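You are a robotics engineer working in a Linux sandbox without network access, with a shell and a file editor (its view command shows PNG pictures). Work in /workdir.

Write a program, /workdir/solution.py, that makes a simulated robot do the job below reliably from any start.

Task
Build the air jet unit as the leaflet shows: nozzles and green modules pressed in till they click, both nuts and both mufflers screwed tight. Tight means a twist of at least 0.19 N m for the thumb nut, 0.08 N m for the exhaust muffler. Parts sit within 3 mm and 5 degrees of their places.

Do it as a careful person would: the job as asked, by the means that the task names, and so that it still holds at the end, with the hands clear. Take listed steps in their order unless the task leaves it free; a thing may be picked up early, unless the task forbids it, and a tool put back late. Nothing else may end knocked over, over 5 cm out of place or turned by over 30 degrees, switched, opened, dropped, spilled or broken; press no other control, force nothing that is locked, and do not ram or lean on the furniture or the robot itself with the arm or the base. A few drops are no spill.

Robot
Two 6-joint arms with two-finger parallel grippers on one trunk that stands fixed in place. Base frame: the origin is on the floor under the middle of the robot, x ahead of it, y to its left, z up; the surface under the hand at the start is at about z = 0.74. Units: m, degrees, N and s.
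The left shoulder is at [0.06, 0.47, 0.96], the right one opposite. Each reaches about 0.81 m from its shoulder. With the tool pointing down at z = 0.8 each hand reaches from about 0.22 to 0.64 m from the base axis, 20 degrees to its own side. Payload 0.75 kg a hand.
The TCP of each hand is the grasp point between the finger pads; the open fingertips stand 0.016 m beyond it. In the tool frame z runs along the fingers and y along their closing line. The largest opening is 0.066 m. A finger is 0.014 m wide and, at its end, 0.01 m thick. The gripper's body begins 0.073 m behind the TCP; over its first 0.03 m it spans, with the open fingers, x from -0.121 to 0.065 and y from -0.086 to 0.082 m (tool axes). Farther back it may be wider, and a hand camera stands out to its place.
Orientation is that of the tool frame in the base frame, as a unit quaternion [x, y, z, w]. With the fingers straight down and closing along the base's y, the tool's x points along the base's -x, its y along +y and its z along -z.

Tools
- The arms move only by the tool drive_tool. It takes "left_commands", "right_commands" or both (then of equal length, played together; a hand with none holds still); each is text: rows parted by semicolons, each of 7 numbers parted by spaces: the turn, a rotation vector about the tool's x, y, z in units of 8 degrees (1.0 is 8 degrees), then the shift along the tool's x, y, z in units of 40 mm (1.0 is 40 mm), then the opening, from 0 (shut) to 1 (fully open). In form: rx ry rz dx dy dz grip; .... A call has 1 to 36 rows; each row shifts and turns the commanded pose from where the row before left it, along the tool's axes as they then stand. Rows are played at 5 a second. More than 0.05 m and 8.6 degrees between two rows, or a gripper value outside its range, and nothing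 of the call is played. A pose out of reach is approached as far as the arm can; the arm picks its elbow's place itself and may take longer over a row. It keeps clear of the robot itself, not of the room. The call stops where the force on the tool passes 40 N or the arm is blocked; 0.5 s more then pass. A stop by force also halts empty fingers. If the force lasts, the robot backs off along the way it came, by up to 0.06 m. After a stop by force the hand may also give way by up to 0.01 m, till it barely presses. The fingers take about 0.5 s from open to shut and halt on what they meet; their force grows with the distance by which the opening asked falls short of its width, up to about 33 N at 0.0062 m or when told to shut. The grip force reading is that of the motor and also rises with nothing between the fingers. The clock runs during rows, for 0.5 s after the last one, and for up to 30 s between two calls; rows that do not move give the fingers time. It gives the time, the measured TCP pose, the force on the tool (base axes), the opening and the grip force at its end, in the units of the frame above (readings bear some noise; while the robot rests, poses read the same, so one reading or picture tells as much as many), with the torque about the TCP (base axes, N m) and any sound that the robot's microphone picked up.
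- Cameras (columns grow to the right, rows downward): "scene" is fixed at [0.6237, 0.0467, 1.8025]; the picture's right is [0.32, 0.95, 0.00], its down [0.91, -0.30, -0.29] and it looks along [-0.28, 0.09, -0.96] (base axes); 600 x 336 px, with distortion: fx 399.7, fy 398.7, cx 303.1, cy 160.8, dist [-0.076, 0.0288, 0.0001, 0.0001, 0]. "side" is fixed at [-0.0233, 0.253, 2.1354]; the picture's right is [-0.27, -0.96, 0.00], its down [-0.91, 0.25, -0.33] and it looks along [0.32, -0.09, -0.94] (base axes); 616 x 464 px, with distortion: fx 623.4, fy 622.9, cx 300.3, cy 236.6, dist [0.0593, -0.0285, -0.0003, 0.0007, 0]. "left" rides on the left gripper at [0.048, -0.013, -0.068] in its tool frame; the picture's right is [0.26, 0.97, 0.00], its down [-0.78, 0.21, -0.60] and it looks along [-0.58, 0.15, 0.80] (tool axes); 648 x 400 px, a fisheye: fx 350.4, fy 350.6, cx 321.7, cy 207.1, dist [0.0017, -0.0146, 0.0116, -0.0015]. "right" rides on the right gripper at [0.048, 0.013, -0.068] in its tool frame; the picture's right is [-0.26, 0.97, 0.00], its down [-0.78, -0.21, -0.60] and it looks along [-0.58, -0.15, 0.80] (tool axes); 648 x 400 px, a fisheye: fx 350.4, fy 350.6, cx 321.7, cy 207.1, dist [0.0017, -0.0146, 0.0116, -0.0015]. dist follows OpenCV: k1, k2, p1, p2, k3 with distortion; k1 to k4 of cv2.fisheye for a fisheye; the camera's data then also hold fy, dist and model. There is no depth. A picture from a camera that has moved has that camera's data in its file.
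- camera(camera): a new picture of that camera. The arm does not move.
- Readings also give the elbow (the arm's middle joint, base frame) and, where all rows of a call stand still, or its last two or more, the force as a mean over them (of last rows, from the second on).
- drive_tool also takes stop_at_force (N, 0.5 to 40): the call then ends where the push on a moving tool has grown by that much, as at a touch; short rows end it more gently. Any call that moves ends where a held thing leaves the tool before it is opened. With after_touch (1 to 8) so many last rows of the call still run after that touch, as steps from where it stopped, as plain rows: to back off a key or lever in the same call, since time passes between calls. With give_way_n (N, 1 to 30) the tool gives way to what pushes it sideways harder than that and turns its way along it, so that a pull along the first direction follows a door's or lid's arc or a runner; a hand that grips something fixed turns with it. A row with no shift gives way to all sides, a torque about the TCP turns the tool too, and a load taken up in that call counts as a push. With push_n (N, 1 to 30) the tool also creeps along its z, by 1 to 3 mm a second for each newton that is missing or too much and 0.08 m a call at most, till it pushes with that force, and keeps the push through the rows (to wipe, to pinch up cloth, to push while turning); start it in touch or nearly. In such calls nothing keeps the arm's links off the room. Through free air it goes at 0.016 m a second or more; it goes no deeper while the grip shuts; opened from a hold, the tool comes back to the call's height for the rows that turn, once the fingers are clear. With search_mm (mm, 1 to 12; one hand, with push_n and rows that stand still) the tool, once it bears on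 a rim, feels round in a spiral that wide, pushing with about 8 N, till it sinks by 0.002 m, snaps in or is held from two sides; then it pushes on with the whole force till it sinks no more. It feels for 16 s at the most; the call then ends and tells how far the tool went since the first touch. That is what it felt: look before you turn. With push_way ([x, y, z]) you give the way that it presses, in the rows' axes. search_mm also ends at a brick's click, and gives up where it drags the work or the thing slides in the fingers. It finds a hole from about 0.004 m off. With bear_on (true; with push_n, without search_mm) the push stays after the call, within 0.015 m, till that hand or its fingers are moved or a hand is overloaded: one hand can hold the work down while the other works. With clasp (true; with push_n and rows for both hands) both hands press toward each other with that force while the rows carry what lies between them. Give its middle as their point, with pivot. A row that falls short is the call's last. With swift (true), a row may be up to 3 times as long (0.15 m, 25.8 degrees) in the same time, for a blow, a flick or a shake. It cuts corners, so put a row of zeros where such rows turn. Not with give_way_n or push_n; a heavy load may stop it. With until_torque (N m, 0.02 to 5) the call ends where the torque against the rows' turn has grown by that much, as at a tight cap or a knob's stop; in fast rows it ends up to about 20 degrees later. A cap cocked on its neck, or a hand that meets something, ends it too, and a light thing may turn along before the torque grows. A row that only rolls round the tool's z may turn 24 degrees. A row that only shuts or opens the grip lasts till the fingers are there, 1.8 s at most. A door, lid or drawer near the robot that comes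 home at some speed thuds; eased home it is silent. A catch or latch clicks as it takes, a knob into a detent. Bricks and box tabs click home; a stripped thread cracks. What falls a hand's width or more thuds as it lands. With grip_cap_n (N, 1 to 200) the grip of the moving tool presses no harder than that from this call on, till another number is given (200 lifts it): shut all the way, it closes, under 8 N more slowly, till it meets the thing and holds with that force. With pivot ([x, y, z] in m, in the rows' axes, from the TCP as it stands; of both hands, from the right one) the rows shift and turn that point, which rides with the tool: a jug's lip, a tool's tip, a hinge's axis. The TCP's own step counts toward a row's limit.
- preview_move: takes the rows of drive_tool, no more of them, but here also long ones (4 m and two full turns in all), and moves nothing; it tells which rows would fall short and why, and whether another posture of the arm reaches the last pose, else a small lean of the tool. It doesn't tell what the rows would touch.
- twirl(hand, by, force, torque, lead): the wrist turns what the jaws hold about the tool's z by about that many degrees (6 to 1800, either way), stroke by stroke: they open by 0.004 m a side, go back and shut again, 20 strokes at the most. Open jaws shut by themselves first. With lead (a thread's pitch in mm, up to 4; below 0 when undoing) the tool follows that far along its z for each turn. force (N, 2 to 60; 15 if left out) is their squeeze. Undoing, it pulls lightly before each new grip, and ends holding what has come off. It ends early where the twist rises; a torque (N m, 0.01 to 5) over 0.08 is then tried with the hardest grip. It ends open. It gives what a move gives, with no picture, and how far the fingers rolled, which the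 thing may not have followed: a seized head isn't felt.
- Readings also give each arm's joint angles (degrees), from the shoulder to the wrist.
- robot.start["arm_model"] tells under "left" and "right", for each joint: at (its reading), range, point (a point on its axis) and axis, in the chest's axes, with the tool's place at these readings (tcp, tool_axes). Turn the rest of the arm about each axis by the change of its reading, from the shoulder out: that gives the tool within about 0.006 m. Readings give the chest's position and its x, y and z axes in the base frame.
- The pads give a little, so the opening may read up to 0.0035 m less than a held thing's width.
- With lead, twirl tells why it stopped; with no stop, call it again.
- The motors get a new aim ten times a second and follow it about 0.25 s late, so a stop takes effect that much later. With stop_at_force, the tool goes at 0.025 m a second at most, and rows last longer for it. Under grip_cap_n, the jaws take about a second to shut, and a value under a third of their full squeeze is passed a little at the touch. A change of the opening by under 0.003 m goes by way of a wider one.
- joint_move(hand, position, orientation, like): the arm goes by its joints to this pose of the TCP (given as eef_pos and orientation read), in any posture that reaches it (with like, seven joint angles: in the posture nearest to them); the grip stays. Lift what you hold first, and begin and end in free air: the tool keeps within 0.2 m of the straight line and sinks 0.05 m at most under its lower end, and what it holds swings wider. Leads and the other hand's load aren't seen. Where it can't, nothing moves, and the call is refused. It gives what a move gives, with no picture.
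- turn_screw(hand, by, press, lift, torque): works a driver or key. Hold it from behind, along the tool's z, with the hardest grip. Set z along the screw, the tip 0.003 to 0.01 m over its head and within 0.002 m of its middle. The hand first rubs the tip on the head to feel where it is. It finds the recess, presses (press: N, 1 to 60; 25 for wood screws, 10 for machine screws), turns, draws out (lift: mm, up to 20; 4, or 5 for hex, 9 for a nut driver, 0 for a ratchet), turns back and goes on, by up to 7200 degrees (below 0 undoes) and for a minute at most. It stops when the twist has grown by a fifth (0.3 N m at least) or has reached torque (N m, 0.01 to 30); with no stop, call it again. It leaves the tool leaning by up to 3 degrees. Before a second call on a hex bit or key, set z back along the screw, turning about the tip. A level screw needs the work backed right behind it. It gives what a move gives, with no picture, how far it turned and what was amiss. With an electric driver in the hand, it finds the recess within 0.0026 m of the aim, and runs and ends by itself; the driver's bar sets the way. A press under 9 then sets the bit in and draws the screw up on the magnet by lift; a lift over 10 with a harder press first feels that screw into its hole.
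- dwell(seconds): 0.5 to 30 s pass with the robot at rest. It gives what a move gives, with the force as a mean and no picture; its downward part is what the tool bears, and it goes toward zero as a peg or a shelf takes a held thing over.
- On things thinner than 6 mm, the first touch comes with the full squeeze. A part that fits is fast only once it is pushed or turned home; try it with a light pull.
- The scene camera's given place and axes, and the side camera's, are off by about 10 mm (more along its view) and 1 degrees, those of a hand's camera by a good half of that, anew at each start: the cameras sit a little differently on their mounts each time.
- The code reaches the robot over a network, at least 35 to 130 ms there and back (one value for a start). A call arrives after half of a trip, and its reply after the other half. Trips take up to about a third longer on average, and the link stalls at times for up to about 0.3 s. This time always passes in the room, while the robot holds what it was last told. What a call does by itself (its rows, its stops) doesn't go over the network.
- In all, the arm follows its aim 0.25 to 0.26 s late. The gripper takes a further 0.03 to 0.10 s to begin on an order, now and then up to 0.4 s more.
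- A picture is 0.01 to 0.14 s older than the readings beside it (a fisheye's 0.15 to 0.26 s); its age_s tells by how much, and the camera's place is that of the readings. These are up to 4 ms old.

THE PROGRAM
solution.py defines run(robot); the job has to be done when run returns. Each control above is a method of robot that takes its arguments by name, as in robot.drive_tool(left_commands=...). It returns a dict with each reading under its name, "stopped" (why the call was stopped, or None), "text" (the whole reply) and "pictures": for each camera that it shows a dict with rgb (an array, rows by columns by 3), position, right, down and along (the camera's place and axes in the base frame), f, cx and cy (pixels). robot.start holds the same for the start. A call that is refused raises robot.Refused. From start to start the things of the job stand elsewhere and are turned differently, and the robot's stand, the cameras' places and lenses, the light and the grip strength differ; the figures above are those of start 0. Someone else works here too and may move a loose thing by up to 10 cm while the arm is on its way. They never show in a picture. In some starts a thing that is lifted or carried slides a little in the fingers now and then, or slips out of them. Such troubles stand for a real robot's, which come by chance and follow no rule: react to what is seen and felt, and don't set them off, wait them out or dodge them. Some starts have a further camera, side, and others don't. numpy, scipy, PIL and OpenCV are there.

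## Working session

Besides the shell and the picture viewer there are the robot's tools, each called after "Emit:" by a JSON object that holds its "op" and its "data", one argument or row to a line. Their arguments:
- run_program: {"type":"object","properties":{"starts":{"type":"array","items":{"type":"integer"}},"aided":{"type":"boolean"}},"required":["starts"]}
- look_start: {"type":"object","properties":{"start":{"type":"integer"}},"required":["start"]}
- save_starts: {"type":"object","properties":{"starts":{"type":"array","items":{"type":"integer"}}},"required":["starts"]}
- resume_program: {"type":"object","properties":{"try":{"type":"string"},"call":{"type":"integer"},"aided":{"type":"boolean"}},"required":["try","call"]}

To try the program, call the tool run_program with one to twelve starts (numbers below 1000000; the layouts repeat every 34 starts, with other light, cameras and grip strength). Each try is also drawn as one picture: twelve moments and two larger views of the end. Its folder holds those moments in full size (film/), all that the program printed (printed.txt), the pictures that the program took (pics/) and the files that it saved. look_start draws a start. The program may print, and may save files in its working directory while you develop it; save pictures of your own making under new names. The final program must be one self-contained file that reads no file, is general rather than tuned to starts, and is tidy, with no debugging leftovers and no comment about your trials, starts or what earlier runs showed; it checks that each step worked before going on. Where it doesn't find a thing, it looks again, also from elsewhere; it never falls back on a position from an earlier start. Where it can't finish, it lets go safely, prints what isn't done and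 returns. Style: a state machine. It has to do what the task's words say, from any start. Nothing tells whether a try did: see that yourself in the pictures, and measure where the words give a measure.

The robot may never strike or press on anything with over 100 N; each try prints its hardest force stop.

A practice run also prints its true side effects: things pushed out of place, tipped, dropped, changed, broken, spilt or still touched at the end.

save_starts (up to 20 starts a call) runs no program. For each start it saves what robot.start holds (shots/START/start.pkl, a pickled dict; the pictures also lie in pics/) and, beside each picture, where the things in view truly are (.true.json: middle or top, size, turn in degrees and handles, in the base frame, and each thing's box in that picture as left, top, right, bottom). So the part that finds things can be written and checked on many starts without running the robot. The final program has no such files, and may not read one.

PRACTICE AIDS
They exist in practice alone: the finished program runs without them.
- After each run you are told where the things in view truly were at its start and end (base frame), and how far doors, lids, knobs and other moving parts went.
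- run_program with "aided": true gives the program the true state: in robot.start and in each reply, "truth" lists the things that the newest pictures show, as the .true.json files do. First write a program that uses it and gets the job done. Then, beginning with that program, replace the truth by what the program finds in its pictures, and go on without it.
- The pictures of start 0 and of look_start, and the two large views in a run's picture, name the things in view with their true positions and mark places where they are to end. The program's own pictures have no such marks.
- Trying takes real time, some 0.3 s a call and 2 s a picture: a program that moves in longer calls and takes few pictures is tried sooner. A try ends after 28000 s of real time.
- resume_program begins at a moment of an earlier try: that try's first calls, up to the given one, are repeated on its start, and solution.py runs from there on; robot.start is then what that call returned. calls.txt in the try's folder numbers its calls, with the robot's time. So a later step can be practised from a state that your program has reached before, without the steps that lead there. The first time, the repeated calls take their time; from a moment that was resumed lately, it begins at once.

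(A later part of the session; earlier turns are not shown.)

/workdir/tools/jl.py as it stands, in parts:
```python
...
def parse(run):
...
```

```bash
cd /workdir && cat src/h_sight.py src/i_find.py src/i_lost.py
```

```text
from g_arm import *


# ------------------------------------------------------------------ seeing

Load = namedtuple("Load", "kind at taken_at missed", defaults=[0])
IN_HAND = spread_of((1.5, 0.4, 1.5), (1, 2, 1))
# Rows of like sockets also fit a picture one row off, so a thing whose place is in doubt is tried there too.
ROW_STEPS = {MANIFOLD.name: (42, 0, 0), TRAY.name: (0, 46, 0)}
ALONG_PADS = np.array([1, 0, 1, 0, 1, 0])
SLIDES = [np.r_[x * MM, 0, z * MM, 0, turn * DEG, 0] for x, z, turn in
          ((0, 0, 0), (0, 4, 0), (4, 0, 0), (-4, 0, 0), (0, -4, 0), (0, 8, 0), (0, 0, 4), (0, 0, -4), (0, 0, 10), (0, 0, -10))]


def good(fit, least=0.55):
    return fit.score >= least and fit.count >= 15 and np.trace(fit.spread[:2, :2]) < (3 * MM) ** 2


def merit(fit):
    return fit.score ** 2 * math.sqrt(fit.count)


def fit_thing(arm, picture, thing, others):
    """Lays a thing on a hand camera's picture: the fit, and what the filter needs to learn from it."""
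    camera, at = arm.camera(), thing.at()
    pivot = pose(at[:3, 3] + UP * 0.02)

    def measure(mean):
        return step_of(inv(pivot) @ camera @ inv(arm.camera(mean)) @ thing.at(mean) @ inv(at) @ pivot)

    spread, gain = arm.belief.forecast(measure, [*arm.errors, *arm.wander, *thing.index], spread_of(0.2, 0.15))
    scene = (picture, camera, thing.bodies(), [*arm.shades(), *others], pivot, spread)
    fit = match(*scene)
    if not thing.single and np.trace(spread[:2, :2]) > (11 * MM) ** 2:
        row = np.r_[at[:3, :3] @ ROW_STEPS[thing.kind.name] * MM, 0, 0, 0]
        for _ in range(2 if fit.score < 0.93 else 0):
            fit = max([fit, *(match(*scene, fit.step + k * row, search=False) for k in (0, -1, 1))], key=merit)
    log("   obs", thing.kind.name, fit.score, fit.count, fit.step[:3] / MM, fit.step[3:] / DEG)  # DEV
    return spread, gain, fit


def observe(arm, picture, thing, others=(), least=0.55):
    """Learns from a picture of a thing; False if it doesn't show the thing there."""
    spread, gain, fit = fit_thing(arm, picture, thing, others)
    if good(fit, least):
        arm.belief.learn(spread, gain, fit)
    return good(fit, least)


def best_of(tries, kind):
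    """The likeliest pose among pairs of fit and pose, or None. The first is favoured, and is enough if it fits well."""
    first = next(tries)
    rivals = [] if good(first[0], 0.93 if kind is BAR else 0.7) else list(tries)
    fit, at = max([first, *rivals], key=lambda pair: merit(pair[0]) * (1 if pair is first else 0.85))
    return at if good(fit, 0.5) else None


def observe_part(arm, picture, kind, guesses, others, spread):
    """The pose in which a picture shows a part that should be near one of some poses, or None."""
    def attempt(at):
        pivot = at if upright(at) else pose(at[:3, 3])
        fit = match(picture, arm.camera(), [Body(kind.solids, at)], [*arm.shades(), *others], pivot, spread)
        log("   part", kind.name, fit.score, fit.count, fit.step[:3] / MM, fit.step[3:] / DEG)  # DEV
        return fit, pivot @ nudge(fit.step) @ inv(pivot) @ at

    return best_of(map(attempt, guesses), kind)


def observe_load(arm, picture, others):
    """Corrects the held part's place in the fingers, also where it has slid along the pads; counts the pictures that miss it."""
    (kind, _, taken_at, missed), tool = arm.load, arm.tool()

    def attempt(slide):
        start = nudge(slide) @ taken_at
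        fit = match(picture, tool @ arm.mount, [Body(kind.solids, tool @ start)],
                    [Body(finger_shades(arm.width), tool), *others], tool, IN_HAND)
        log("   load", kind.name, fit.score, fit.count, fit.step[:3] / MM, fit.step[3:] / DEG, "slid" if slide.any() else "")  # DEV
        strain = (fit.step ** 2 / np.diag(IN_HAND)) @ (1 - ALONG_PADS)
        return fit._replace(score=fit.score * math.exp(-max(strain - 2, 0) / 40)), nudge(fit.step) @ start

    # Seen from its end, a bar that has slid lengthwise can't be told from one that dips.
    at = best_of((attempt(slide) for slide in SLIDES if kind is not BAR or not slide[0]), kind)
    if at is None:
        arm.load = arm.load._replace(missed=missed + 1)
    else:
        slid = step_of(at @ inv(taken_at)) * ALONG_PADS
        arm.load = Load(kind, at, nudge(slid) @ taken_at if norm(slid[:3]) > 3 * MM or norm(slid[3:]) > 4 * DEG else taken_at)
from h_sight import *


# ------------------------------------------------------- finding things afresh

CELL = 2 * MM
BENCH_LOW, BENCH_HIGH = np.array([0.10, -0.50]), np.array([0.90, 0.85])
BENCH_SHAPE = tuple(np.rint((BENCH_HIGH - BENCH_LOW) / CELL).astype(int))
HUES = dict(red=(0, 11), orange=(21, 10), brass=(39, 11), green=(138, 25), blue=(-139, 25))


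def bench_points(z):
    """The middles of the bench map's cells at that height."""
    cells = np.moveaxis(np.indices(BENCH_SHAPE), 0, -1)
    return np.dstack([BENCH_LOW + cells * CELL, np.full(BENCH_SHAPE, z)])


def cell_of(points):
    """Flat indices into a bench map."""
    i, j = (np.clip(((points[..., k] - BENCH_LOW[k]) / CELL + 0.5).astype(np.int32), 0, BENCH_SHAPE[k] - 1) for k in (0, 1))
    return i * BENCH_SHAPE[1] + j


def disc(radius):
    size = 2 * round(radius / CELL) + 1
    return cv2.getStructuringElement(cv2.MORPH_ELLIPSE, (size, size))


def ramp(value, low, high):
    return np.clip((value - low) / (high - low), 0, 1)


class TopView:
    """A picture laid flat on a level plane, with how much each cell looks like each paint."""

    def __init__(self, picture, camera, z, shades=()):
        points = bench_points(z)
        local = apply(inv(camera), points)
        pixels = picture.project(local)
        self.seen = picture.inside(pixels, 1) & (camera[2, 3] - z > 0.5 * np.linalg.norm(local, axis=-1)) & (local[..., 2] > 0)
        if shades:
            self.seen[self.seen] = np.isinf(first_hits(shades, camera[:3, 3], unit(points[self.seen] - camera[:3, 3]))[0])
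        self.rgb = picture.sample(pixels)
        red, green, blue = np.moveaxis(self.rgb, -1, 0)
        a, b = red - (green + blue) / 2, (green - blue) * 0.866
        self.level = self.rgb.max(-1)
        self.hue, self.colourful = np.arctan2(b, a) / DEG, ramp(np.hypot(a, b) / (self.level + 0.05), 0.14, 0.27)

    def looks(self, paint):
        if paint in HUES:
            hue, width = HUES[paint]
            return self.colourful * np.exp(-(wrap(self.hue - hue, 360) / width) ** 4)
        lighter = cv2.dilate(np.clip(self.level * 200, 1, 255).astype(np.uint8), disc(0.008 if paint == "dark" else 0))
        ratio = self.level / (cv2.medianBlur(lighter, 45) / 200)
        return (ramp(ratio, 0.85, 0.65) if paint == "dark" else ramp(ratio, 1.02, 1.15)) * (1 - self.colourful)


def probes_of(bodies):
    """For each paint that shows from above: points just inside its patches, and points around them."""
    corners = np.vstack([apply(at, solid.corners) for solids, at in bodies for solid in solids])
    low, high = corners.min(0) - 0.014, corners.max(0) + 0.014
    grid = np.stack(np.meshgrid(*(np.arange(low[k], high[k], MM) for k in (0, 1)), [0.0]), -1)[:, :, 0]
    eye = UP * 50
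    depth, paints = first_hits(bodies, eye, unit(grid.reshape(-1, 3) - eye))
    probes, heights = {}, []
    for paint in [*HUES, "dark", "white"]:
        patch = (paints == PAINT_INDEX[paint]).reshape(grid.shape[:2]).astype(np.uint8)
        inside, outside = (cv2.distanceTransform(mask, cv2.DIST_L2, 3) for mask in (patch, 1 - patch))
        inner, outer = (inside > min(2.5, inside.max() / 2)) & (inside < 7), (outside > 7) & (outside < 11)
        if inner.sum() > 30 and inside.max() > 2:
            chance = np.random.default_rng(0)
            probes[paint] = (math.sqrt(inner.sum()), chance.permutation(grid[inner])[:48], chance.permutation(grid[outer])[:48])
            heights.append(eye[2] - depth[inner.ravel()])
    return probes, float(np.concatenate(heights).mean())


def sightings(picture, camera, shades, thing, least):
    """The poses on the table in which a picture may show a thing, the likeliest first."""
    (probes, z), turns = probes_of(thing.bodies(flat(z=TABLE))), thing.kind.turns
    view = TopView(picture, camera, z - 3 * MM, shades)
    seen = view.seen.ravel()
    looks = {paint: (view.looks(paint) * view.seen).ravel() for paint in probes}
    key = max(probes, key=lambda paint: probes[paint][0] * (1 if paint in HUES else 0.7))
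    seeds = np.zeros(BENCH_SHAPE, bool)
    seeds[::2, ::2] = cv2.dilate(looks[key].reshape(BENCH_SHAPE), disc(0.006))[::2, ::2] > 0.6
    seeds = bench_points(0)[seeds]
    inner = probes[key][1]
    anchor = inner[np.linalg.norm(inner - inner.mean(0), axis=1).argmin()]
    size = np.linalg.norm(inner - anchor, axis=1).max()
    found = []
    for yaw in np.arange(0, max(turns, 1), 5 if size > 0.05 else 15) * DEG:
        turn = flat(yaw=yaw)
        at = seeds - apply(turn, anchor)
        at = at[looks[key][cell_of(at[:, None] + apply(turn, inner[:10]))].mean(1) > 0.35]
        score, shown = 0, 0
        for paint, (weight, *rings) in probes.items():
            cells = [cell_of(at[:, None] + apply(turn, ring)) for ring in rings]
            inside, outside = (looks[paint][c].sum(1) / np.maximum(seen[c].sum(1), 8) for c in cells)
            share = seen[cells[0]].mean(1) * weight / sum(p[0] for p in probes.values())
            score, shown = score + share * (inside - outside), shown + share
        score = score / np.sqrt(np.maximum(shown, 0.1))
        found += [(score[k], *at[k, :2], yaw) for k in np.flatnonzero(score > least)]
    best = []
    for score, x, y, yaw in sorted(found, reverse=True):
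        if all(math.hypot(x - u, y - v) > max(size, 0.02) or abs(wrap(yaw - w, max(turns, 1) * DEG)) > 100 * DEG
               for u, v, w in best):
            best.append((x, y, yaw))
            if len(best) < 3: log("   sighted", thing.kind.name, score, x, y, yaw / DEG)  # DEV
    return [flat(x, y, TABLE, yaw) for x, y, yaw in best]


def convex_patch(points):
    """The corners, for OpenCV's fill with shift=4, of the patch that these points span on a bench map."""
    return cv2.convexHull(((points[:, :2] - BENCH_LOW)[:, ::-1] / CELL * 16).astype(np.int32))


def bare_table(view, known):
    """A map of the table: where the things have stood, and on from there as far as it looks plain and alike."""
    soft = cv2.GaussianBlur(view.rgb, (0, 0), 1.2) + 0.02
    rough = cv2.morphologyEx(np.log(soft.mean(-1)), cv2.MORPH_GRADIENT, disc(0.004))
    plain = view.seen & (rough < 0.07) & (view.colourful < 0.3) & (view.level > 0.33)
    ahead = (np.abs(bench_points(0)[..., :2] - [0.45, 0.1]) < [0.12, 0.35]).all(-1)
    tint = np.log(soft[..., 0] / soft[..., 2])
    plain &= np.abs(tint - np.median(tint[plain & ahead])) < 0.08
    sure = np.zeros(BENCH_SHAPE, np.uint8)
    if len(known):
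        cv2.fillConvexPoly(sure, convex_patch(known), 1, shift=4)
    regions = cv2.connectedComponents(cv2.morphologyEx(plain.astype(np.uint8), cv2.MORPH_OPEN, disc(0.012)), connectivity=4)[1]
    wide = np.flatnonzero(np.bincount(regions[ahead])[1:] * CELL ** 2 > 0.005) + 1
    return cv2.morphologyEx(np.isin(regions, wide).astype(np.uint8) | sure, cv2.MORPH_CLOSE, disc(0.04))


def airspace_over(table):
    """How far inside the free air each cell lies: over the bare table, or between it and the robot."""
    free = np.maximum.accumulate(table[::-1], axis=0)[::-1] & (bench_points(0)[..., 0] < 0.36) | table
    return (cv2.distanceTransform(free, cv2.DIST_L2, 5) - cv2.distanceTransform(1 - free, cv2.DIST_L2, 5)) * CELL
from i_find import *


# ---------------------------------------------------------- fallen parts

FALLEN = spread_of(4, 12)


def middle_of(kind):
    corners = np.vstack([solid.corners for solid in kind.solids])
    return (corners.min(0) + corners.max(0)) / 2


def resting(kind, turn):
    """The pose in which a part that is turned so lies on a level surface, with its middle over the origin."""
    lowest = corners_of([Body(kind.solids, pose(turn=turn))])[:, 2].min()
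    return pose(-(turn @ middle_of(kind)) * [1, 1, 0] - UP * lowest, turn)


def lying_rests(kind):
    """The ways in which a part can lie on its side."""
    sides = [(0, 90), (1, 90), (0, -90), (1, -90)][:1 if kind is BAR else max(kind.turns // 90, 1)]
    return [resting(kind, about(axis, angle * DEG)) for axis, angle in sides]


def level_rests(kind):
    return [np.eye(4), *lying_rests(kind)] + ([] if kind is BAR else [resting(kind, about(0, math.pi))])


def key_solid(kind):
    """The piece of a part by whose paint it is noticed."""
    return max((solid for solid in kind.solids if solid.paint != "white"), key=lambda solid: solid.radius)


def blobs(picture, camera, shades, kind):
    """Points, each in line with a patch of a part's paint that the shades don't account for."""
    view, key = TopView(picture, camera, TABLE + 0.02, shades), key_solid(kind)
    mask = (view.looks(key.paint) > 0.5) & (cv2.erode(view.seen.astype(np.uint8), disc(CELL)) > 0)
    _, _, stats, middles = cv2.connectedComponentsWithStats(cv2.morphologyEx(mask.astype(np.uint8), cv2.MORPH_OPEN, disc(CELL)))
    areas = stats[:, cv2.CC_STAT_AREA] * CELL ** 2
    return [np.r_[BENCH_LOW + middle[::-1] * CELL, TABLE + 0.02] for middle, area in zip(middles[1:], areas[1:])
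            if 40 * MM ** 2 < area < 8 * key.radius ** 2]


def ground_under(point, bodies):
    eye = point + UP
    return max(eye[2] - first_hits(bodies, eye, -UP[None])[0][0], TABLE)


def ways_to_lie(kind, eye, point, grounds):
    """Poses in which a part would show its paint in line with a point."""
    ground, poses = ground_under(point, grounds), []
    for rest in [*level_rests(kind), *(resting(kind, about(0, lean * DEG)) for lean in (45, 135))]:
        key = apply(rest, key_solid(kind).middle)
        at = eye + (point - eye) * (ground + key[2] - eye[2]) / (point[2] - eye[2])
        poses += [pose(at) @ spot(0, 0, 0, yaw) @ pose(-key) @ rest
                  for yaw in range(0, max(kind.turns, 1) if abs(rest[2, 2]) > 0.9 else 360, 30)]
    return poses


def fit_fallen(kind, guesses, views):
    """The pose near one of the guesses that two views bear out best, or None. A view is picture, camera, other bodies."""
    def refit(view, at, pivot, spread):
        fit = match(*view[:2], [Body(kind.solids, at)], view[2], pivot, spread)
        strain = fit.step @ np.linalg.solve(FALLEN, fit.step)
        return merit(fit) * math.exp(-strain / 40), fit, pivot @ nudge(fit.step) @ inv(pivot) @ at

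    pivots = [pose(apply(at, key_solid(kind).middle)) for at in guesses]
    firsts = [(*refit(views[0], at, pivot, FALLEN), pivot) for at, pivot in zip(guesses, pivots)]
    best, found = 0, None
    for worth, first, at, pivot in sorted(firsts, key=lambda entry: -entry[0])[:10]:
        _, second, at = refit(views[1], at, pivot, first.spread + spread_of(0.8, 1))
        _, third, at = refit(views[0], at, pivot, second.spread + spread_of(0.4, 0.5))
        log("   fallen", worth, first.score, first.count, second.score, second.count, third.score, at[:3, 3] / MM, lean_of(at) / DEG)  # DEV
        worth += merit(second) + merit(third)
        if worth > best and second.score + third.score > 1.35 and min(second.count, third.count) >= 12:
            best, found = worth, at
    return found


def laid_down(kind, at, grounds):
    """A fitted pose, set square on what is under it where it is nearly so."""
    if not kind.turns:
        at = at @ flat(yaw=math.atan2(-at[2, 0], at[2, 1]))
    elif kind is BAR and abs(at[2, 0]) < math.sin(4 * DEG):
        # A bar's outline hardly tells its roll; one that lies level rests on a face.
        roll, middle = math.atan2(at[2, 1], at[2, 2]), middle_of(kind)
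        at = at @ pose(middle, about(0, (abs(math.sin(roll)) > 0.8) * 90 * DEG - roll)) @ pose(-middle)
    axis = np.abs(at[2, :3]).argmax()
    if abs(at[2, axis]) < math.cos(11 * DEG):
        return at
    middle = apply(at, middle_of(kind))
    at = pose(middle, spin(np.cross(at[:3, axis] * np.sign(at[2, axis]), UP))) @ shifted(at, -middle)
    lowest = corners_of([Body(kind.solids, at)])[:, 2].min()
    gap = lowest - ground_under(middle, grounds)
    return shifted(at, -UP * gap) if abs(gap) < 4.5 * MM or lowest < TABLE else at
```

```bash
cd /workdir && cat src/j_plan.py
```

```text
from i_lost import *


# --------------------------------------------------------------- planning

TILTS, BACKWARD_TILTS = (0, 6, 12, 18, 24, 30, 36, 42, 48), (-10, -18, -26)
STAND_FRONT, STAND_TOP, ARM_FOOT = 0.168, 0.89, 0.085
PICK_PLAY, DROP_PLAY = 14, 6
MARGINS = ((0, np.inf), (2, 8.0), (4, 1.0), (8, 0.3), (14, 0.1))
HOP = 1.0
# The price of setting a part down at the table's front edge, over which it could tumble or roll.
BRINK = {VALVE.name: 0.6, NUT.name: 1.6}
BAR_SWING = 236 ** 2 / 12

Grasp = namedtuple("Grasp", "at across price")


def grasp_at(kind, hold, tilt):
    """The tool's pose in a part's frame, leaning about the closing line so as to reach farther."""
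    x, y, yaw, across, price = hold
    lowest = 8 * math.cos(tilt) + 7 * abs(math.sin(tilt))
    at = spot(x, y, kind.tips + lowest, yaw) @ pose(turn=TOOL_DOWN @ about(1, -tilt)) @ spot(0, 0, -8)
    return Grasp(at, across, price + 1.0 * (tilt < 0))


def rolled_grasp(kind, hold, tilt, gap):
    """A grasp from the side or from below, with the fingertips a gap (mm) over what the part lies or stands on."""
    x, y, yaw, across, price = hold
    corners = apply(inv(spot(x, y, 0, yaw)), corners_of([Body(kind.solids, np.eye(4))])) / MM
    c, s = abs(math.cos(tilt)), abs(math.sin(tilt))
    depth = min(8, ((corners[:, 0] * np.sign(tilt)).max() - gap - 7 * c) / max(s, 0.01))
    clear = depth * c + 7 * s + gap
    z = max(kind.solids, key=lambda solid: solid.radius).middle[2] / MM - (7 - depth) * s * math.cos(tilt)
    if c > 0.5:
        z = max(z, clear) if math.cos(tilt) > 0 else min(z, corners[:, 2].max() - clear)
    at = spot(x, y, z, yaw) @ pose(turn=TOOL_DOWN @ about(1, -tilt)) @ spot(0, 0, depth - TIP_Z)
    return Grasp(at, across, price + gap - 1.3)


def rolled_grasps(kind):
    angles = [(side * tilt, 1.3) for tilt in (40, 50, 70, 90, 110, 130, 140, 160, 180) for side in (1, -1)]
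    return [rolled_grasp(kind, hold, tilt * DEG, gap) for hold in kind.holds for tilt, gap in angles + [(90, 3.5), (-90, 3.5)]]


def grasps_of(kind):
    return [grasp_at(kind, hold, tilt * DEG) for hold in kind.holds for tilt in TILTS + BACKWARD_TILTS]


def twins_of(kind):
    """The turns after which a part fits as before."""
    return np.array([spot(0, 0, 0, yaw) for yaw in range(0, 360, kind.turns or 15)])


def tilt_of(tool):
    return math.pi - lean_of(tool)


# The left gripper's underside, in its tool frame: the rail, the bracket behind it, the camera before it, and the wrist.
BODY_FACE = np.vstack([lattice((-21, 21), (-86, 86), -70, 14), lattice((33, 33), (-30, 30), -91, 14),
                       lattice((-96, -40), (-32, 32), -78, 16), lattice((35, 35), (-35, 35), -130, 14),
                       *(lattice((x, x), (-32, 32), z, 16) for x, z in ((-108, -85), (-121, -97), (-121, -120))),
                       *(lattice((x, x), (-31, -3), z, 10) for x, z in ((33, -77), (44, -73), (55, -66), (67, -76)))]) * MM
BODY_RIM = np.array([(x, side * y, z) for x, y, low in ((-121, 40, -97), (-45, 86, -73), (45, 86, -73), (68, 30, -73))
                     for side in (-1, 1) for z in (low, low - 30)]) * MM
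FINGER_RIM = lattice((-20, 20), (-45, 45), 0, 90) * MM
WRIST_RIM = lattice((-45, 45), (-45, 45), -215, 90) * MM


def hand_points(arm, opening):
    """Points on the fingers' skin and on the gripper's underside, for an opening in mm."""
    points = []
    for back in (0, 8, 16, 24, 34, 46, 60):
        half, thick = max(7, 5 + 0.34 * back), max(10, 2 + 0.48 * back)
        ring = lattice((-half, half), (opening / 2, opening / 2 + thick), TIP_Z - back, 14)
        points += [ring, ring * [1, -1, 1]]
    return np.vstack([np.vstack(points) * MM, BODY_FACE * [1, arm.side, 1]])


def spread_out(poses, points):
    """Each of the points in each of the poses."""
    poses = poses.astype(np.float32)
    return (poses[:, :3, :3] @ points.T.astype(np.float32) + poses[:, :3, 3:]).transpose(0, 2, 1)


def closeness(arm, poses):
    """The price of the gripper's coming so near the robot's own stand and the foot of its arm, as the robot reads it."""
    nearest = poses[poses[:, 0, 3].argmin()]
    read = forward(arm.shoulder, inverse(arm.shoulder, nearest) - arm.offsets())
    rim = spread_out(poses, np.vstack([BODY_RIM, FINGER_RIM])) + apply(read - nearest, (0, 0, -0.085))
    gaps = np.minimum(np.where(rim[..., 2] < STAND_TOP, rim[..., 0] - STAND_FRONT, 1),
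                      np.linalg.norm((rim - arm.shoulder)[..., :2], axis=-1) - ARM_FOOT).min(1)
    return np.where(gaps < 0, np.inf, 9 * ramp(gaps, 0.028, 0) ** 2)


class Room:
    """What stands in the hands' way: the known things as a map of heights, and the edge of the bare bench."""

    def __init__(self, bodies, airspace):
        self.airspace = airspace.ravel()
        top = np.full(BENCH_SHAPE, TABLE, np.float32)
        for corners in sorted((apply(at, s.corners) for solids, at in bodies for s in solids), key=lambda c: c[:, 2].max()):
            cv2.fillConvexPoly(top, convex_patch(corners), float(corners[:, 2].max() + MM), shift=4)
        self.tops = [(cv2.dilate(top, disc(margin * MM)).ravel(), price) for margin, price in MARGINS]
        self.ceiling = top.max()

    def crowding(self, poses, points):
        """The price of bringing these points so near the known things, for each pose."""
        spread = spread_out(poses, points)
        which, low = np.nonzero(spread[..., 2] < self.ceiling)
        spread = spread[which, low]
        cells, price = cell_of(spread), np.zeros(len(poses))
        for top, dearness in self.tops:
            price[np.unique(which[top[cells] > spread[:, 2]])] += dearness
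        return price

    def standing(self, kind, poses):
        """The price of a part's standing in each of these poses."""
        corners = corners_of([Body(kind.solids, np.eye(4))]) / MM
        low, high = corners.min(0), corners.max(0)
        points = np.vstack([lattice(*zip(low[:2] - 2, high[:2] + 2), z, 8) for z in np.linspace(low[2], high[2], 3)]) * MM
        return self.crowding(pose(UP * 3.5 * MM) @ poses, points) + 10 * ramp(self.overhang(poses, points), 0, 0.03)

    def overhang(self, poses, points=BODY_RIM):
        """How far the gripper stands out beyond the bare bench; the leaflet behind it leans away."""
        rim = spread_out(poses, points)
        rim[..., 0] -= 0.25 * (rim[..., 2] - TABLE)
        return -self.airspace[cell_of(rim)].min(1)

    def price(self, arm, poses, opening):
        """How awkward each of these tool poses is for an arm; inf where it can't be taken."""
        span = span_of(arm.shoulder, poses)
        price = np.full(len(poses), np.inf)
        near = np.flatnonzero((span < 0.597) & (poses[:, 2, 2] < -math.cos(56 * DEG)) & (np.abs(poses[:, 2, 1]) < 0.42))
        q = inverse(arm.shoulder, poses[near]) - arm.offsets()
        elbow_out = np.sin(q[:, 1]) * np.sin(q[:, 0]) * arm.side * UPPER_ARM[2] * (q[:, 1] < 0)
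        q = np.abs(q) / DEG
        able = ((q[:, 1:5] < (69.7, 84, 70, 120)).all(1) & (q[:, 4] > 14) & (q[:, 5] < np.minimum(166, 172 - q[:, 3]))
                & (elbow_out < 0.085) & (self.overhang(poses[near], WRIST_RIM) < np.maximum(self.overhang(poses[near]), 0)))
        if not able.any():
            return price
        near, q = near[able], q[able]
        out = self.overhang(poses[near])
        price[near] = (0.5 * ramp(span[near], 0.58, 0.597) ** 2 + 0.1 * (q[:, 5] / 180) ** 2 + 0.3 * ramp(q[:, 4], 30, 14)
                       + 7 * ramp(q[:, 1], 66, 69.7) ** 2
                       + self.crowding(poses[near], hand_points(arm, opening))
                       + (np.maximum(out + 0.02, 0) / 0.03) ** 2 + closeness(arm, poses[near]))
        for failed in arm.failed_at:
            price += 2.0 * (np.abs(poses - failed)[:, :3].max(1) < (0.3, 0.3, 0.07, 0.015)).all(1)
            met = self.overhang(failed[None])[0]
            price[near] += 3.0 * (met > 0.012) * (out > met - 0.012)
        return price


class Route:
    """The cheapest way for a part into its seat: directly, or set down and taken anew on the way.

    A part that has toppled is rolled upright by quarter turns, with the hand leaning to one side and then to the other.
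    """

    def __init__(self, arms, room, kind, seat, places, toppled=False):
        self.arms, self.room, self.kind, self.seat = arms, room, kind, seat
        self.grasps, self.twins = grasps_of(kind), twins_of(kind)
        stands = [place @ spot(0, 0, 0, yaw) for place in places for yaw in range(0, kind.turns or 1, 15)]
        if toppled:
            self.grasps += rolled_grasps(kind)
            lying = [spot(0, 0, 0, yaw) @ rest for rest in lying_rests(kind) for yaw in range(0, 360, 30)]
            stands += [place @ rest for place in places[::3] if place[2, 3] < TABLE + MM for rest in lying]
        stands = np.array(stands).reshape(-1, 4, 4)
        self.stands = stands[room.standing(kind, stands) < 0.35]
        self.direct = {arm: np.array([self.seating(arm, grasp).min() for grasp in self.grasps]) for arm in arms}
        self.onward, self.from_stand = self.direct, None

    def prices(self, arm, places, grasp, play):
        """The price of a grasp on a part at each of these places, for each of its twins."""
        poses = (places[:, None] @ (self.twins @ grasp.at)).reshape(-1, 4, 4)
        price = self.room.price(arm, poses, min(grasp.across + play, FULL_OPENING / MM))
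        price += 0.25 * (np.arccos(np.clip(-poses[:, 2, 2], -1, 1)) / (30 * DEG)) ** 2 + (poses[:, 2, 1] / 0.15) ** 2
        return price.reshape(len(places), -1) + grasp.price

    def seating(self, arm, grasp):
        """Seating wants an upright hand, and rather the one that knows the manifold.

        A pressing arm also pushes outward, so a nozzle is best held by pads that face that way.
        """
        let_go_at = self.seat @ spot(0, 0, 0 if self.kind.fastening == "click" else min(self.kind.entry, 6))
        tipping = (self.seat @ self.twins @ grasp.at)[:, :2, 0] @ unit((self.seat[:3, 3] - arm.shoulder)[:2])
        return (self.prices(arm, let_go_at[None], grasp, DROP_PLAY)[0] + 2 * grasp.price + 0.4 * (self.kind is NOZZLE) * tipping ** 4
                + (tilt_of(grasp.at) / (18 * DEG)) ** 2 + (0.7 if arm is not self.arms[0] else 0))

    def allow_stands(self):
        """Works out what it costs to go on from each stand, and so with each grasp."""
        at_stand = {arm: np.array([self.prices(arm, self.stands, grasp, PICK_PLAY).min(1) for grasp in self.grasps])
                    for arm in self.arms}
        hop = HOP + BRINK.get(self.kind.name, 0) * ramp(self.stands[:, 0, 3] - self.stands[:, 0, 3].min(), 0.16, 0)
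        for _ in range(5):
            self.from_stand = hop + np.min([(at_stand[arm] + self.onward[arm][:, None]).min(0) for arm in self.arms], axis=0)
            self.onward = {arm: np.minimum(self.direct[arm], (at_stand[arm] + self.from_stand).min(1)) for arm in self.arms}

    def pick(self, place):
        """The best way to take the part from a place: price, arm, grasp, and the twin turn that it is taken by."""
        taking = {arm: np.array([self.prices(arm, place[None], grasp, PICK_PLAY)[0] for grasp in self.grasps])
                  for arm in self.arms}

        def best():
            totals = [(taking[arm] + self.onward[arm][:, None], arm) for arm in self.arms]
            total, arm = min(totals, key=lambda pair: pair[0].min())
            k, twin = np.unravel_index(total.argmin(), total.shape)
            return total.min(), arm, self.grasps[k], self.twins[twin]

        if best()[0] > HOP and self.from_stand is None and len(self.stands):
            self.allow_stands()
        return best()

    def drop(self, arm, grasp, aside=False):
        """Where to bring the part with the grasp that it is held by: price, place, and whether that is its seat."""
        price = self.seating(arm, grasp) + (np.inf if aside else 0)
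        choice = (price.min(), self.seat @ self.twins[price.argmin()], True)
        if choice[0] > HOP and len(self.stands):
            if self.from_stand is None:
                self.allow_stands()
            price = self.prices(arm, self.stands, grasp, DROP_PLAY) + self.from_stand[:, None]
            k, twin = np.unravel_index(price.argmin(), price.shape)
            if price.min() < choice[0]:
                choice = (price.min(), self.stands[k] @ self.twins[twin], False)
        return choice


Haul = namedtuple("Haul", "price arm opening start end leaves")


def reaching_hands(arm, point, turns):
    """Tool poses that lean out toward a point, each with the lowest edge of its fingertips at the origin."""
    out = point - arm.shoulder
    return np.array([flat(yaw=math.atan2(out[1], out[0]) + turn * DEG) @ pose(turn=TOOL_DOWN @ about(1, -tilt * DEG)) @ spot(-7, 0, -TIP_Z)
                     for tilt in (*TILTS[2:], 54) for turn in turns])


def best_haul(arm, route, opening, starts, price, pull, passes):
    """The best of some starts for a straight pull, during which the part passes through some poses."""
    price = price + route.room.standing(route.kind, np.array(passes)).sum()
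    for share in (0.5, 1):
        price = price + route.room.price(arm, pose(pull * share) @ starts, opening)
    k = price.argmin()
    onward = route.pick(passes[-1])[0] if price[k] < np.inf else 0
    return Haul(HOP + price[k] + onward, arm, opening, starts[k], shifted(starts[k], pull), passes[-1])


def rakes(arm, route, lies):
    """Ways of drawing a far bar nearer by one end, with shut fingers set behind it; it swings about its far part."""
    bar = Room([Body(BAR.solids, lies)], route.room.airspace)
    at = flat(*apply(lies, middle_of(BAR))[:2], TABLE, math.atan2(lies[1, 0], lies[0, 0]))
    near, side = np.sign(apply(inv(at), arm.shoulder)[:2])
    hands = reaching_hands(arm, at[:3, 3], (-30, -15, 0, 15, 30))
    for x, behind in itertools.product(near * np.array([60, 90, 104]), (26, 32, 42)):
        starts, pivot = pose(apply(at, (x * MM, -side * behind * MM, 3 * MM))) @ hands, -BAR_SWING / x
        price = bar.crowding(starts, hand_points(arm, 0)) + route.room.price(arm, starts, 0) + 0.5 * (abs(x) > 100)
        for pull in (30, 50, 70, 90) if price.min() < np.inf else ():
            swung = [at @ spot(pivot, 0, 0, share * side * math.atan(pull / (x - pivot)) / DEG) @ spot(-pivot, 0, 0) for share in (0.5, 1)]
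            yield best_haul(arm, route, 0, starts, price, at[:3, 1] * side * (behind + pull - 16) * MM, swung)


def tugs(arm, route, lies):
    """Ways of pinching a far part with the very fingertips, however it lies, and dragging it nearer."""
    part, size = Room([Body(route.kind.solids, lies)], route.room.airspace), max(solid.radius for solid in route.kind.solids)
    hands, ways = reaching_hands(arm, lies[:3, 3], range(-60, 61, 10)), []
    for solid in [solid for solid in route.kind.solids if solid.radius > 0.7 * size]:
        middle, widths = apply(lies, solid.middle), np.ptp(apply(lies, solid.corners) @ hands[:, :3, 1].T, axis=0)
        tips = hands[:, :3, 3] + hands[:, :3, 2] * TIP_Z * MM
        for depth, opening in itertools.product((6, 0), (42, 54, 66)):
            starts = hands.copy()
            starts[:, :2, 3] += middle[:2] - tips[:, :2] + unit(hands[:, :2, 2]) * depth * MM
            starts[:, 2, 3] += np.maximum(middle[2] - tips[:, 2], TABLE + 3 * MM)
            price = part.crowding(starts, hand_points(arm, opening)) + route.room.price(arm, starts, opening)
            ways.append((opening, starts, price + (widths - widths.min()) / (8 * MM) + 2.5 - depth / 4))
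    opening, starts, price = min(ways, key=lambda way: way[2].min())
    inward = unit((arm.shoulder - lies[:3, 3]) * [1, 1, 0])
    for turn, length in itertools.product((0, -35, 35, -70, 70), (0.03, 0.06, 0.09)) if price.min() < np.inf else ():
        pull = about(2, turn * DEG) @ inward * length
        yield best_haul(arm, route, opening, starts, price, pull, [shifted(lies, pull * share) for share in (0.5, 1)])


Strokes = namedtuple("Strokes", "arm grasp first last")


def arcs(arm, room, seat, grasp):
    """The stretches of clockwise turn about a seat, in degrees, through which an arm can keep a grasp."""
    turns = np.arange(0, 720, 5)
    poses = np.array([seat @ spot(0, 0, 0, -turn) @ grasp.at for turn in turns])
    able = np.r_[False, room.price(arm, poses, grasp.across + 10) < 6, False]
    ends = np.flatnonzero(np.diff(able)).reshape(-1, 2)
    return [(turns[first], turns[last - 1]) for first, last in ends]


def plan_strokes(arms, room, kind, seat):
    """The way of working a threaded part with the longest strokes; an upright hand need only roll."""
    plans = [((last - first) * (0.9 if arm is not arms[0] else 1) / (1 + (tilt != 0) + abs(tilt) / 20), Strokes(arm, grasp, first, last))
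             for tilt, grasp in zip(TILTS + BACKWARD_TILTS, grasps_of(kind)) for arm in arms for first, last in arcs(arm, room, seat, grasp)
             if last - first >= 30]
    if not plans:
        raise Setback("no hand can turn the " + kind.name)
    return max(plans, key=lambda plan: plan[0])[1]
```

```bash
cd /workdir && cat src/k_bench.py; cat build.py
```

```text
from j_plan import *


# ------------------------------------------------- moving about and looking

TRANSIT = TABLE + 0.125
SWEEP = [np.array([x, y, TABLE]) for x in (0.33, 0.58) for y in (-0.25, 0.0, 0.25, 0.5)]
# Views that tell an arm's errors: the tool's height (m), roll and pitch (degrees), and the opening (mm).
CALIBRATION = ((0.19, 0, 0, 66), (0.14, 60, 0, 46), (0.14, -60, 0, 26), (0.16, 0, -20, 10), (0.13, 120, 0, 66))


def raised(T, by):
    return shifted(T, UP * by * MM)


class Bench:
    """The things on the table, and the ways of moving among them and of finding them."""

    def __init__(self, robot):
        self.robot, self.belief = robot, Belief()
        self.arms = [Arm(robot, self.belief, name) for name in SIDES]
        for arm in self.arms:
            arm.relax()
        self.parked, self.things, self.avoided = set(), [], []
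        self.known = np.zeros((0, 3))
        self.overview, self.overview_fresh, self.overview_error = None, False, np.eye(4)
        self.table = np.ones(BENCH_SHAPE, np.uint8)
        self.airspace = np.ones(BENCH_SHAPE)

    def bodies(self, but=None):
        """All that is known to stand on the table, but for one thing or one part."""
        return [body for thing in self.things if thing is not but for body in thing.bodies(but=but)]

    def room(self, but=None, more=()):
        return Room([*self.bodies(but), *self.avoided, *more], self.airspace)

    def nearest_arm(self, point):
        return min(self.arms, key=lambda arm: norm((point - arm.shoulder)[:2]))

    def way(self, arm, target):
        """Poses that lead over everything on the table to a target, and keep the hand from what stands around it."""
        start, room = arm.tool(), Room([], self.airspace)
        if norm((target - start)[:2, 3]) < 0.012 and norm(spin_vector(inv(start) @ target)) < 6 * DEG:
            return [target]
        high = [within_reach(arm.shoulder, shifted(T, UP * max(TRANSIT - T[2, 3], 0))) for T in (start, target)]
        points = np.vstack([BODY_RIM, corners_of([Body(arm.load.kind.solids, arm.load.at)])]) if arm.load else BODY_RIM
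        out = room.overhang(np.array([glide(arm.shoulder, *high, k / 12) for k in range(13)]), points)
        detour = []
        if out.max() > max(out[0], out[-1], -0.015) + 0.005:
            inward = [np.array([0.36, 0.2 * arm.side, T[2, 3]]) - T[:3, 3] for T in high]
            detour = [shifted(T, unit(way) * min(norm(way), 0.14)) for T, way in zip(high, inward)]
            log("   detour", out)  # DEV
        return [high[0], high[0], *detour, high[1], high[1], target]

    def park(self, arm):
        """Folds an arm away over the robot's own stand."""
        if arm not in self.parked:
            facing = about(2, -88 * DEG * arm.side)
            arm.move(*self.way(arm, pose(arm.shoulder + facing @ [0.25, 0, -0.04], facing @ TOOL_DOWN)))
            self.parked.add(arm)

    def travel(self, arm, target, roughly=False):
        """Brings a hand to rest at a pose, or roughly as near as it reaches; the other arm makes room first."""
        for other in self.arms:
            if other is not arm:
                self.park(other)
        self.parked.discard(arm)
        if not arm.go(*self.way(arm, target), rest=1):
            if arm.stopped or not roughly:
                raise Hindered("the %s hand was stopped on its way" % arm.name)
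            arm.drive([STILL] * 2)

    def view(self, arm, point, height, roll=0, pitch=0):
        """Takes a picture of a point, from as near above it as the hand can safely get."""
        out, turn = point - arm.shoulder, about(2, roll * DEG) @ TOOL_DOWN @ about(1, pitch * DEG)
        shifts, poses, price = lattice((-0.3, 0.3), (-0.3, 0.3), 0, 0.02), [], []
        for lean in (0, 12, 24, -15, -30):
            ideal = pose(turn=about(1, -lean * DEG)) @ pose(turn[:, 0] * [0.035, 0.035, 0] + UP * height, turn)
            ideal[:3, 3] *= height / ideal[2, 3]
            poses += [shifted(flat(*point[:2], TABLE, math.atan2(out[1], out[0])) @ ideal, shift) for shift in shifts]
            price += [(norm(shift) / 0.06) ** 2 + (lean / 20) ** 2 for shift in shifts]
        price = Room([], self.airspace).price(arm, np.array(poses), 66) + price
        self.travel(arm, poses[price.argmin()], roughly=True)
        return arm.shoot()

    def look_down(self):
        """Takes the overhead picture, with both arms out of its way."""
        for arm in self.arms:
            self.park(arm)
        self.arms[0].drive([STILL])
        self.overview, self.overview_fresh = Picture(self.robot.camera(camera="scene")["pictures"]["scene"]), True
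        self.chart()

    def overview_camera(self):
        return self.overview_error @ self.overview.given

    def register_overview(self):
        """Corrects the overhead camera's pose by the things that the hands have placed."""
        pivot = pose(corners_of(self.bodies()).mean(0))
        fit = match(self.overview, self.overview.given, self.bodies(), (), pivot, spread_of((18, 18, 12), (0.5, 0.5, 1)))
        log("   overview", fit.score, fit.count, fit.step[:3] / MM, fit.step[3:] / DEG)  # DEV
        if good(fit, 0.4):
            self.overview_error = inv(pivot @ nudge(fit.step) @ inv(pivot))
        self.known = corners_of(self.bodies())
        self.chart()

    def chart(self):
        self.table = bare_table(TopView(self.overview, self.overview_camera(), TABLE), self.known)
        self.airspace = airspace_over(self.table)

    def stands(self):
        """Places on the bare table where a part might be set down."""
        inner = cv2.erode(self.table, disc(0.016))[::10, ::10] > 0
        return [pose(point) for point in bench_points(TABLE)[::10, ::10][inner] if point[0] < 0.62]

    def taken(self, at):
        """Whether a known thing stands at that place."""
        point = at[:3, 3] + UP * 7 * MM
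        return any(solid.distance(apply(inv(T), point[None]))[0] < 4 * MM for solids, T in self.bodies() for solid in solids)

    def on_table(self, at):
        outline = convex_patch(bench_points(TABLE)[self.table > 0])
        return cv2.pointPolygonTest(outline, ((at[:2, 3] - BENCH_LOW)[::-1] / CELL * 16).tolist(), True) * CELL / 16 > -0.03

    def confirm(self, thing, guess, looks=2):
        """Looks closely at where a thing may be; if it is there or near, it is known from then on.

        A big thing that seems to lie well aside may be half out of the picture, so it gets a second look.
        """
        arm = self.nearest_arm(guess[:3, 3])
        if not arm.load:
            arm.set_opening(66)
        picture = self.view(arm, guess[:3, 3], 0.15 if thing.single else 0.2)
        near = [at for at in sightings(picture, arm.camera(), arm.shades(), thing, 0.35) if norm((at - guess)[:3, 3]) < 0.16]
        fits = []
        for at in [at for at in [guess, *near] if not self.taken(at)][:5]:
            thing.put(at, 8, 6)
            fits.append((at, fit_thing(arm, picture, thing, self.bodies())[2]))
        fits = [(merit(fit) * math.exp(-norm(fit.step[:2]) / 0.5), at) for at, fit in fits if good(fit)]
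        for _, at in sorted(fits, key=lambda pair: -pair[0]):
            if looks > 1 and not thing.single and norm((at - guess)[:3, 3]) > 0.07:
                return self.confirm(thing, at, looks - 1)
            thing.put(at, 8, 6)
            if observe(arm, picture, thing, self.bodies()) and not self.taken(thing.at()):
                self.things.append(thing)
                self.known = np.vstack([self.known, corners_of(thing.bodies())])
                self.chart()
                log("found", thing.kind.name, thing.at()[:2, 3] / MM, yaw_of(thing.at()) / DEG)  # DEV
                return True
        return False

    def views(self):
        """Pictures to search in, each with its camera and what shades it: from overhead, then from the hands."""
        if self.overview_fresh:
            yield self.overview, self.overview_camera(), ()
        self.look_down()
        yield self.overview, self.overview_camera(), ()
        for point in SWEEP:
            arm = self.nearest_arm(point)
            yield self.view(arm, point, 0.22), arm.camera(), arm.shades()

    def find(self, thing, last=None):
        """Searches for a thing, first around where it last was, till a hand's camera has seen it closely."""
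        if thing in self.things:
            self.things.remove(thing)
        if last is not None and self.confirm(thing, last):
            thing.hard_to_see = norm((thing.at() - last)[:3, 3]) < 4 * MM
            return True
        for view in self.views():
            guesses = [at for at in sightings(*view, thing, 0.45 if thing.single else 0.35) if self.on_table(at) and not self.taken(at)]
            if any(self.confirm(thing, guess) for guess in guesses[:3]):
                return True
        return False

    def grounds(self):
        return [Body(thing.solids, thing.at()) for thing in self.things]

    def adopt(self, kind, at):
        """Enters a part at that pose: with the thing that it rests on, or as a thing of its own."""
        middle = apply(at, middle_of(kind))
        for thing, ground in zip(self.things, self.grounds()):
            if ground_under(middle, [ground]) > TABLE + MM:
                thing.parts.append(Part(kind, inv(thing.at()) @ at))
                return thing
        thing = Thing(self.belief, kind)
        thing.put(at, 1.5, 2)
        thing.parts[0].at = inv(thing.at()) @ at
        self.things.append(thing)
        return thing

    def forget(self, thing, part):
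        thing.parts.remove(part)
        if thing.single:
            self.things.remove(thing)

    def leads(self, kind, view, near):
        """Unexplained patches of a part's paint in a view, the nearest to a point first."""
        picture, camera, shades = view
        known = [Body([solid for solid in solids if solid.paint != "grey"], at) for solids, at in self.bodies()]
        points = [point for point in blobs(picture, camera, [*shades, *known], kind) if self.on_table(pose(point))]
        return sorted(points, key=lambda point: norm((point - near)[:2]))[:6]

    def fallen_at(self, kind, views, points, guesses=()):
        """The pose in which two views show a part in line with one of some points, or None."""
        ways = [at for point in points for at in ways_to_lie(kind, views[0][1][:3, 3], point, self.grounds())]
        return fit_fallen(kind, [*guesses, *ways], [(picture, camera, [*shades, *self.bodies()]) for picture, camera, shades in views])

    def examine(self, kind, point, guesses=()):
        """Looks from two sides for a fallen part about a point: whether it is there, and the views."""
        arm, views = self.nearest_arm(point), []
        arm.set_opening(66)
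        for roll in (0, 70):
            picture = self.view(arm, point, 0.15, roll)
            for thing in self.things:
                if not thing.single and norm((thing.at()[:3, 3] - point)[:2]) < 0.16:
                    thing.loosen(1.5, 1)
                    observe(arm, picture, thing, self.bodies(but=thing))
            views.append((picture, arm.camera(), arm.shades()))
        points = [lead for lead in self.leads(kind, views[0], point) if norm((lead - point)[:2]) < 0.07]
        at = self.fallen_at(kind, views, points[:3], guesses)
        if at is not None:
            at = laid_down(kind, at, self.grounds())
            self.adopt(kind, at)
            log("found fallen", kind.name, at[:3, 3] / MM, lean_of(at) / DEG)  # DEV
        return at is not None, views

    def find_fallen(self, kind, last, origin):
        """Searches for a part that may lie anyhow: where it was last, at the place it came from, then all over."""
        tried = [last[:3, 3] * [1, 1, 0] + UP * TABLE]
        found, views = self.examine(kind, tried[0], [origin])
        for view in () if found else itertools.chain(views, self.views()):
            for point in self.leads(kind, view, tried[0]):
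                new = all(norm((point - other)[:2]) > 0.02 for other in tried)
                if new and (not view[0].fisheye or self.fallen_at(kind, [view, view], [point]) is not None):
                    tried.append(point)
                    if self.examine(kind, point)[0]:
                        return True
        return found

    def calibrate(self, slack=0):
        """Works out each arm's joint errors and its camera's place; False if more pictures than the slack don't fit."""
        shots = []
        for arm in self.arms:
            near, far = sorted(self.things, key=lambda thing: norm((thing.at()[:3, 3] - arm.shoulder)[:2]))
            for thing, (height, roll, pitch, opening) in [*((near, view) for view in CALIBRATION), (far, CALIBRATION[0])]:
                arm.set_opening(opening)
                shots.append((arm, thing, self.view(arm, thing.at()[:3, 3], height, roll, pitch), arm.joints, arm.width))
            arm.mount, score = find_mount(nominal_mount(arm.side), [(shot[2], shot[4]) for shot in shots if shot[0] is arm])
            log("mount", arm.name, score, step_of(inv(nominal_mount(arm.side)) @ arm.mount) / np.repeat([MM, DEG], 3))  # DEV
        now = [(arm, arm.joints, arm.width) for arm in self.arms]
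        agreed = self.agree(shots) <= slack
        for arm, arm.joints, arm.width in now:
            self.belief.fade(arm.wander, WANDER, 0)
            self.belief.fade(arm.errors, JOINT_ERROR, float(agreed))
        return agreed

    def agree(self, shots):
        """Reconciles the pictures in several orders and keeps the best outcome; the number that don't fit it."""
        before, count, outcomes = self.belief.mean.copy(), len(CALIBRATION) + 1, []
        for first in (0, 1, 2, 4):
            self.belief.mean = before.copy()
            order = sorted(range(len(shots)), key=lambda k: (k // count, (k - first) % count))
            missed = [self.reconcile([shots[k] for k in order]) for _ in range(2)][-1]
            outcomes.append((missed, self.belief.mean.copy(), self.belief.spread.copy()))
            if not missed:
                break
        missed, self.belief.mean, self.belief.spread = min(outcomes, key=lambda outcome: outcome[0])
        return missed

    def reconcile(self, shots):
        """Learns the joint errors and the things' places anew from some pictures; the number that don't fit."""
        for arm in self.arms:
            self.belief.doubt(arm.errors, JOINT_ERROR)
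        for thing in self.things:
            thing.put(thing.at(), 20, 3)
        missed = 0
        for arm, thing, picture, arm.joints, arm.width in shots:
            self.belief.fade(arm.wander, WANDER, 0)
            missed += not observe(arm, picture, thing, self.bodies(but=thing))
        log("offsets", *[arm.offsets() / DEG for arm in self.arms], *[t.at()[:2, 3] / MM for t in self.things], missed)  # DEV
        return missed

    def look(self, arm, thing):
        """A picture from where the hand is, to learn from a thing in it; None if that is no longer there."""
        picture = arm.shoot()
        for shift, turn, least in ((0.3, 0.1, 0.3 if thing.hard_to_see else 0.5), (6, 3, 0.55 if thing.single else 0.35)):
            thing.loosen(shift, turn * (3 if thing.single else 1))
            if observe(arm, picture, thing, self.bodies(but=thing), least):
                return picture
        return None
"""Concatenates src/ into solution.py; without --final the lines marked DEV stay in."""
import sys,glob,re
final='--final' in sys.argv
out=[]
head=open('/workdir/src/head.txt').read()
for f in sorted(glob.glob('/workdir/src/[a-z]_*.py')):
    lines=[l for l in open(f).read().split('\n') if not re.match(r'from [a-z]?_\w+ import \*',l)]
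    if final: lines=[l for l in lines if not l.endswith('# DEV')]
    out.append('\n'.join(lines).strip('\n'))
text=head+('' if final else open('/workdir/src/_dev.py').read()+'\n')+'\n\n\n'.join(out)+'\n'
extra=[a for a in sys.argv[1:] if a.endswith('.py')]
for e in extra: text+='\n\n'+open(e).read()
open('/workdir/solution.py','w').write(text)
compile(text,'solution.py','exec');print(len(text.split('\n')),'lines')
```

```bash
cd /workdir && python3 build.py --final && awk 'length>130 {print FILENAME": "FNR": "length": "$0}' solution.py; python3 - <<'E'
import ast,re,collections
src=open('/workdir/solution.py').read()
t=ast.parse(src)
names=collections.Counter(re.findall(r'[A-Za-z_]\w*',src))
for n in ast.walk(t):
    if isinstance(n,(ast.FunctionDef,ast.ClassDef)) and names[n.name]<2: print('unused def',n.name)
    if isinstance(n,ast.Name) and isinstance(n.ctx,ast.Store) and names[n.id]<2: print('unused name',n.id,n.lineno)
    if isinstance(n,ast.Attribute) and isinstance(n.ctx,ast.Store) and names[n.attr]<2: print('unused attr',n.attr,n.lineno)
# unused locals
for f in ast.walk(t):
    if isinstance(f,ast.FunctionDef):
        st={n.id for n in ast.walk(f) if isinstance(n,ast.Name) and isinstance(n.ctx,ast.Store)}|{a.arg for a in f.args.args}
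        ld={n.id for n in ast.walk(f) if isinstance(n,ast.Name) and isinstance(n.ctx,ast.Load)}
        u=st-ld-{'_','self'}
        if u: print(f.name,f.lineno,u)
E
grep -n "#" solution.py | grep -v "# ---" | head -40
```

```text
2393 lines
solution.py: 541: 131: NUT = Kind("nut", [rod(0, 0, 0, 6, 14, "brass"), rod(0, 0, 6, 16, 25.3, "brass"), *(dot(0, 0, z, 7, "dark") for z in (-0.05, 16))],
solution.py: 1345: 133:         return (self.prices(arm, let_go_at[None], grasp, DROP_PLAY)[0] + 2 * grasp.price + 0.4 * (self.kind is NOZZLE) * tipping ** 4
solution.py: 1392: 139:     return np.array([flat(yaw=math.atan2(out[1], out[0]) + turn * DEG) @ pose(turn=TOOL_DOWN @ about(1, -tilt * DEG)) @ spot(-7, 0, -TIP_Z)
solution.py: 1416: 139:             swung = [at @ spot(pivot, 0, 0, share * side * math.atan(pull / (x - pivot)) / DEG) @ spot(-pivot, 0, 0) for share in (0.5, 1)]
solution.py: 1454: 137:     plans = [((last - first) * (0.9 if arm is not arms[0] else 1) / (1 + (tilt != 0) + abs(tilt) / 20), Strokes(arm, grasp, first, last))
solution.py: 1455: 140:              for tilt, grasp in zip(TILTS + BACKWARD_TILTS, grasps_of(kind)) for arm in arms for first, last in arcs(arm, room, seat, grasp)
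solution.py: 1625: 136:             guesses = [at for at in sightings(*view, thing, 0.45 if thing.single else 0.35) if self.on_table(at) and not self.taken(at)]
solution.py: 1661: 135:         return fit_fallen(kind, [*guesses, *ways], [(picture, camera, [*shades, *self.bodies()]) for picture, camera, shades in views])
solution.py: 1751: 144: SCREWING = {NUT.name: Screwing(200, NUT.twist + 0.08, NUT.twist + 0.17), MUFFLER.name: Screwing(24, MUFFLER.twist + 0.11, MUFFLER.twist + 0.17)}
solution.py: 1992: 137:             seen = observe_part(arm, picture, self.part.kind, [self.thing.at() @ self.part.at], self.bench.bodies(but=self.part), spread)
solution.py: 2016: 151:             self.place = min((self.place @ twin for twin in twins_of(part.kind)), key=lambda at: abs(yaw_of(inv(self.unit.at() @ at) @ arm.load_at())))
solution.py: 2257: 142:         """One clockwise stroke, slow on a snug part or once the twist rises, and ended where the fingers slip: its length and its most twist.
calibrate 1694 {'score'}
524:# A part's frame lies in the middle of its foot; lengths are in millimetres, angles in degrees.
525:#   turns: after this turn it looks the same (0 if it is round)
526:#   tips:  how high on it the fingertips reach
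527:#   holds: where it can be gripped: x, y, the tool's turn, the width there, a price
528:#   rim:   how far above its seat it first meets the manifold
529:#   entry: how far above its seat it comes to rest when it is lowered into the mouth
530:#   twist: the torque that counts as tight (N m)
565:# Where the parts stand in the tray, and where they are to end on the manifold, in the leaflet's order.
571:# Flat corners of the manifold where a small part can stand while it changes hands.
855:# Rows of like sockets also fit a picture one row off, so a thing whose place is in doubt is tried there too.
925:    # Seen from its end, a bar that has slid lengthwise can't be told from one that dips.
1149:        # A bar's outline hardly tells its roll; one that lies level rests on a face.
1169:# The price of setting a part down at the table's front edge, over which it could tumble or roll.
1216:# The left gripper's underside, in its tool frame: the rail, the bracket behind it, the camera before it, and the wrist.
1466:# Views that tell an arm's errors: the tool's height (m), roll and pitch (degrees), and the opening (mm).
1749:# The squeeze (N), and the twists (N m, with the wrist's friction) that mean tight: in two strokes, or in one.
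1852:    # -- getting to know the bench
1911:    # -- taking a part
2038:    # -- putting it down
2244:    # -- screwing
2333:    # -- troubles and the end
```

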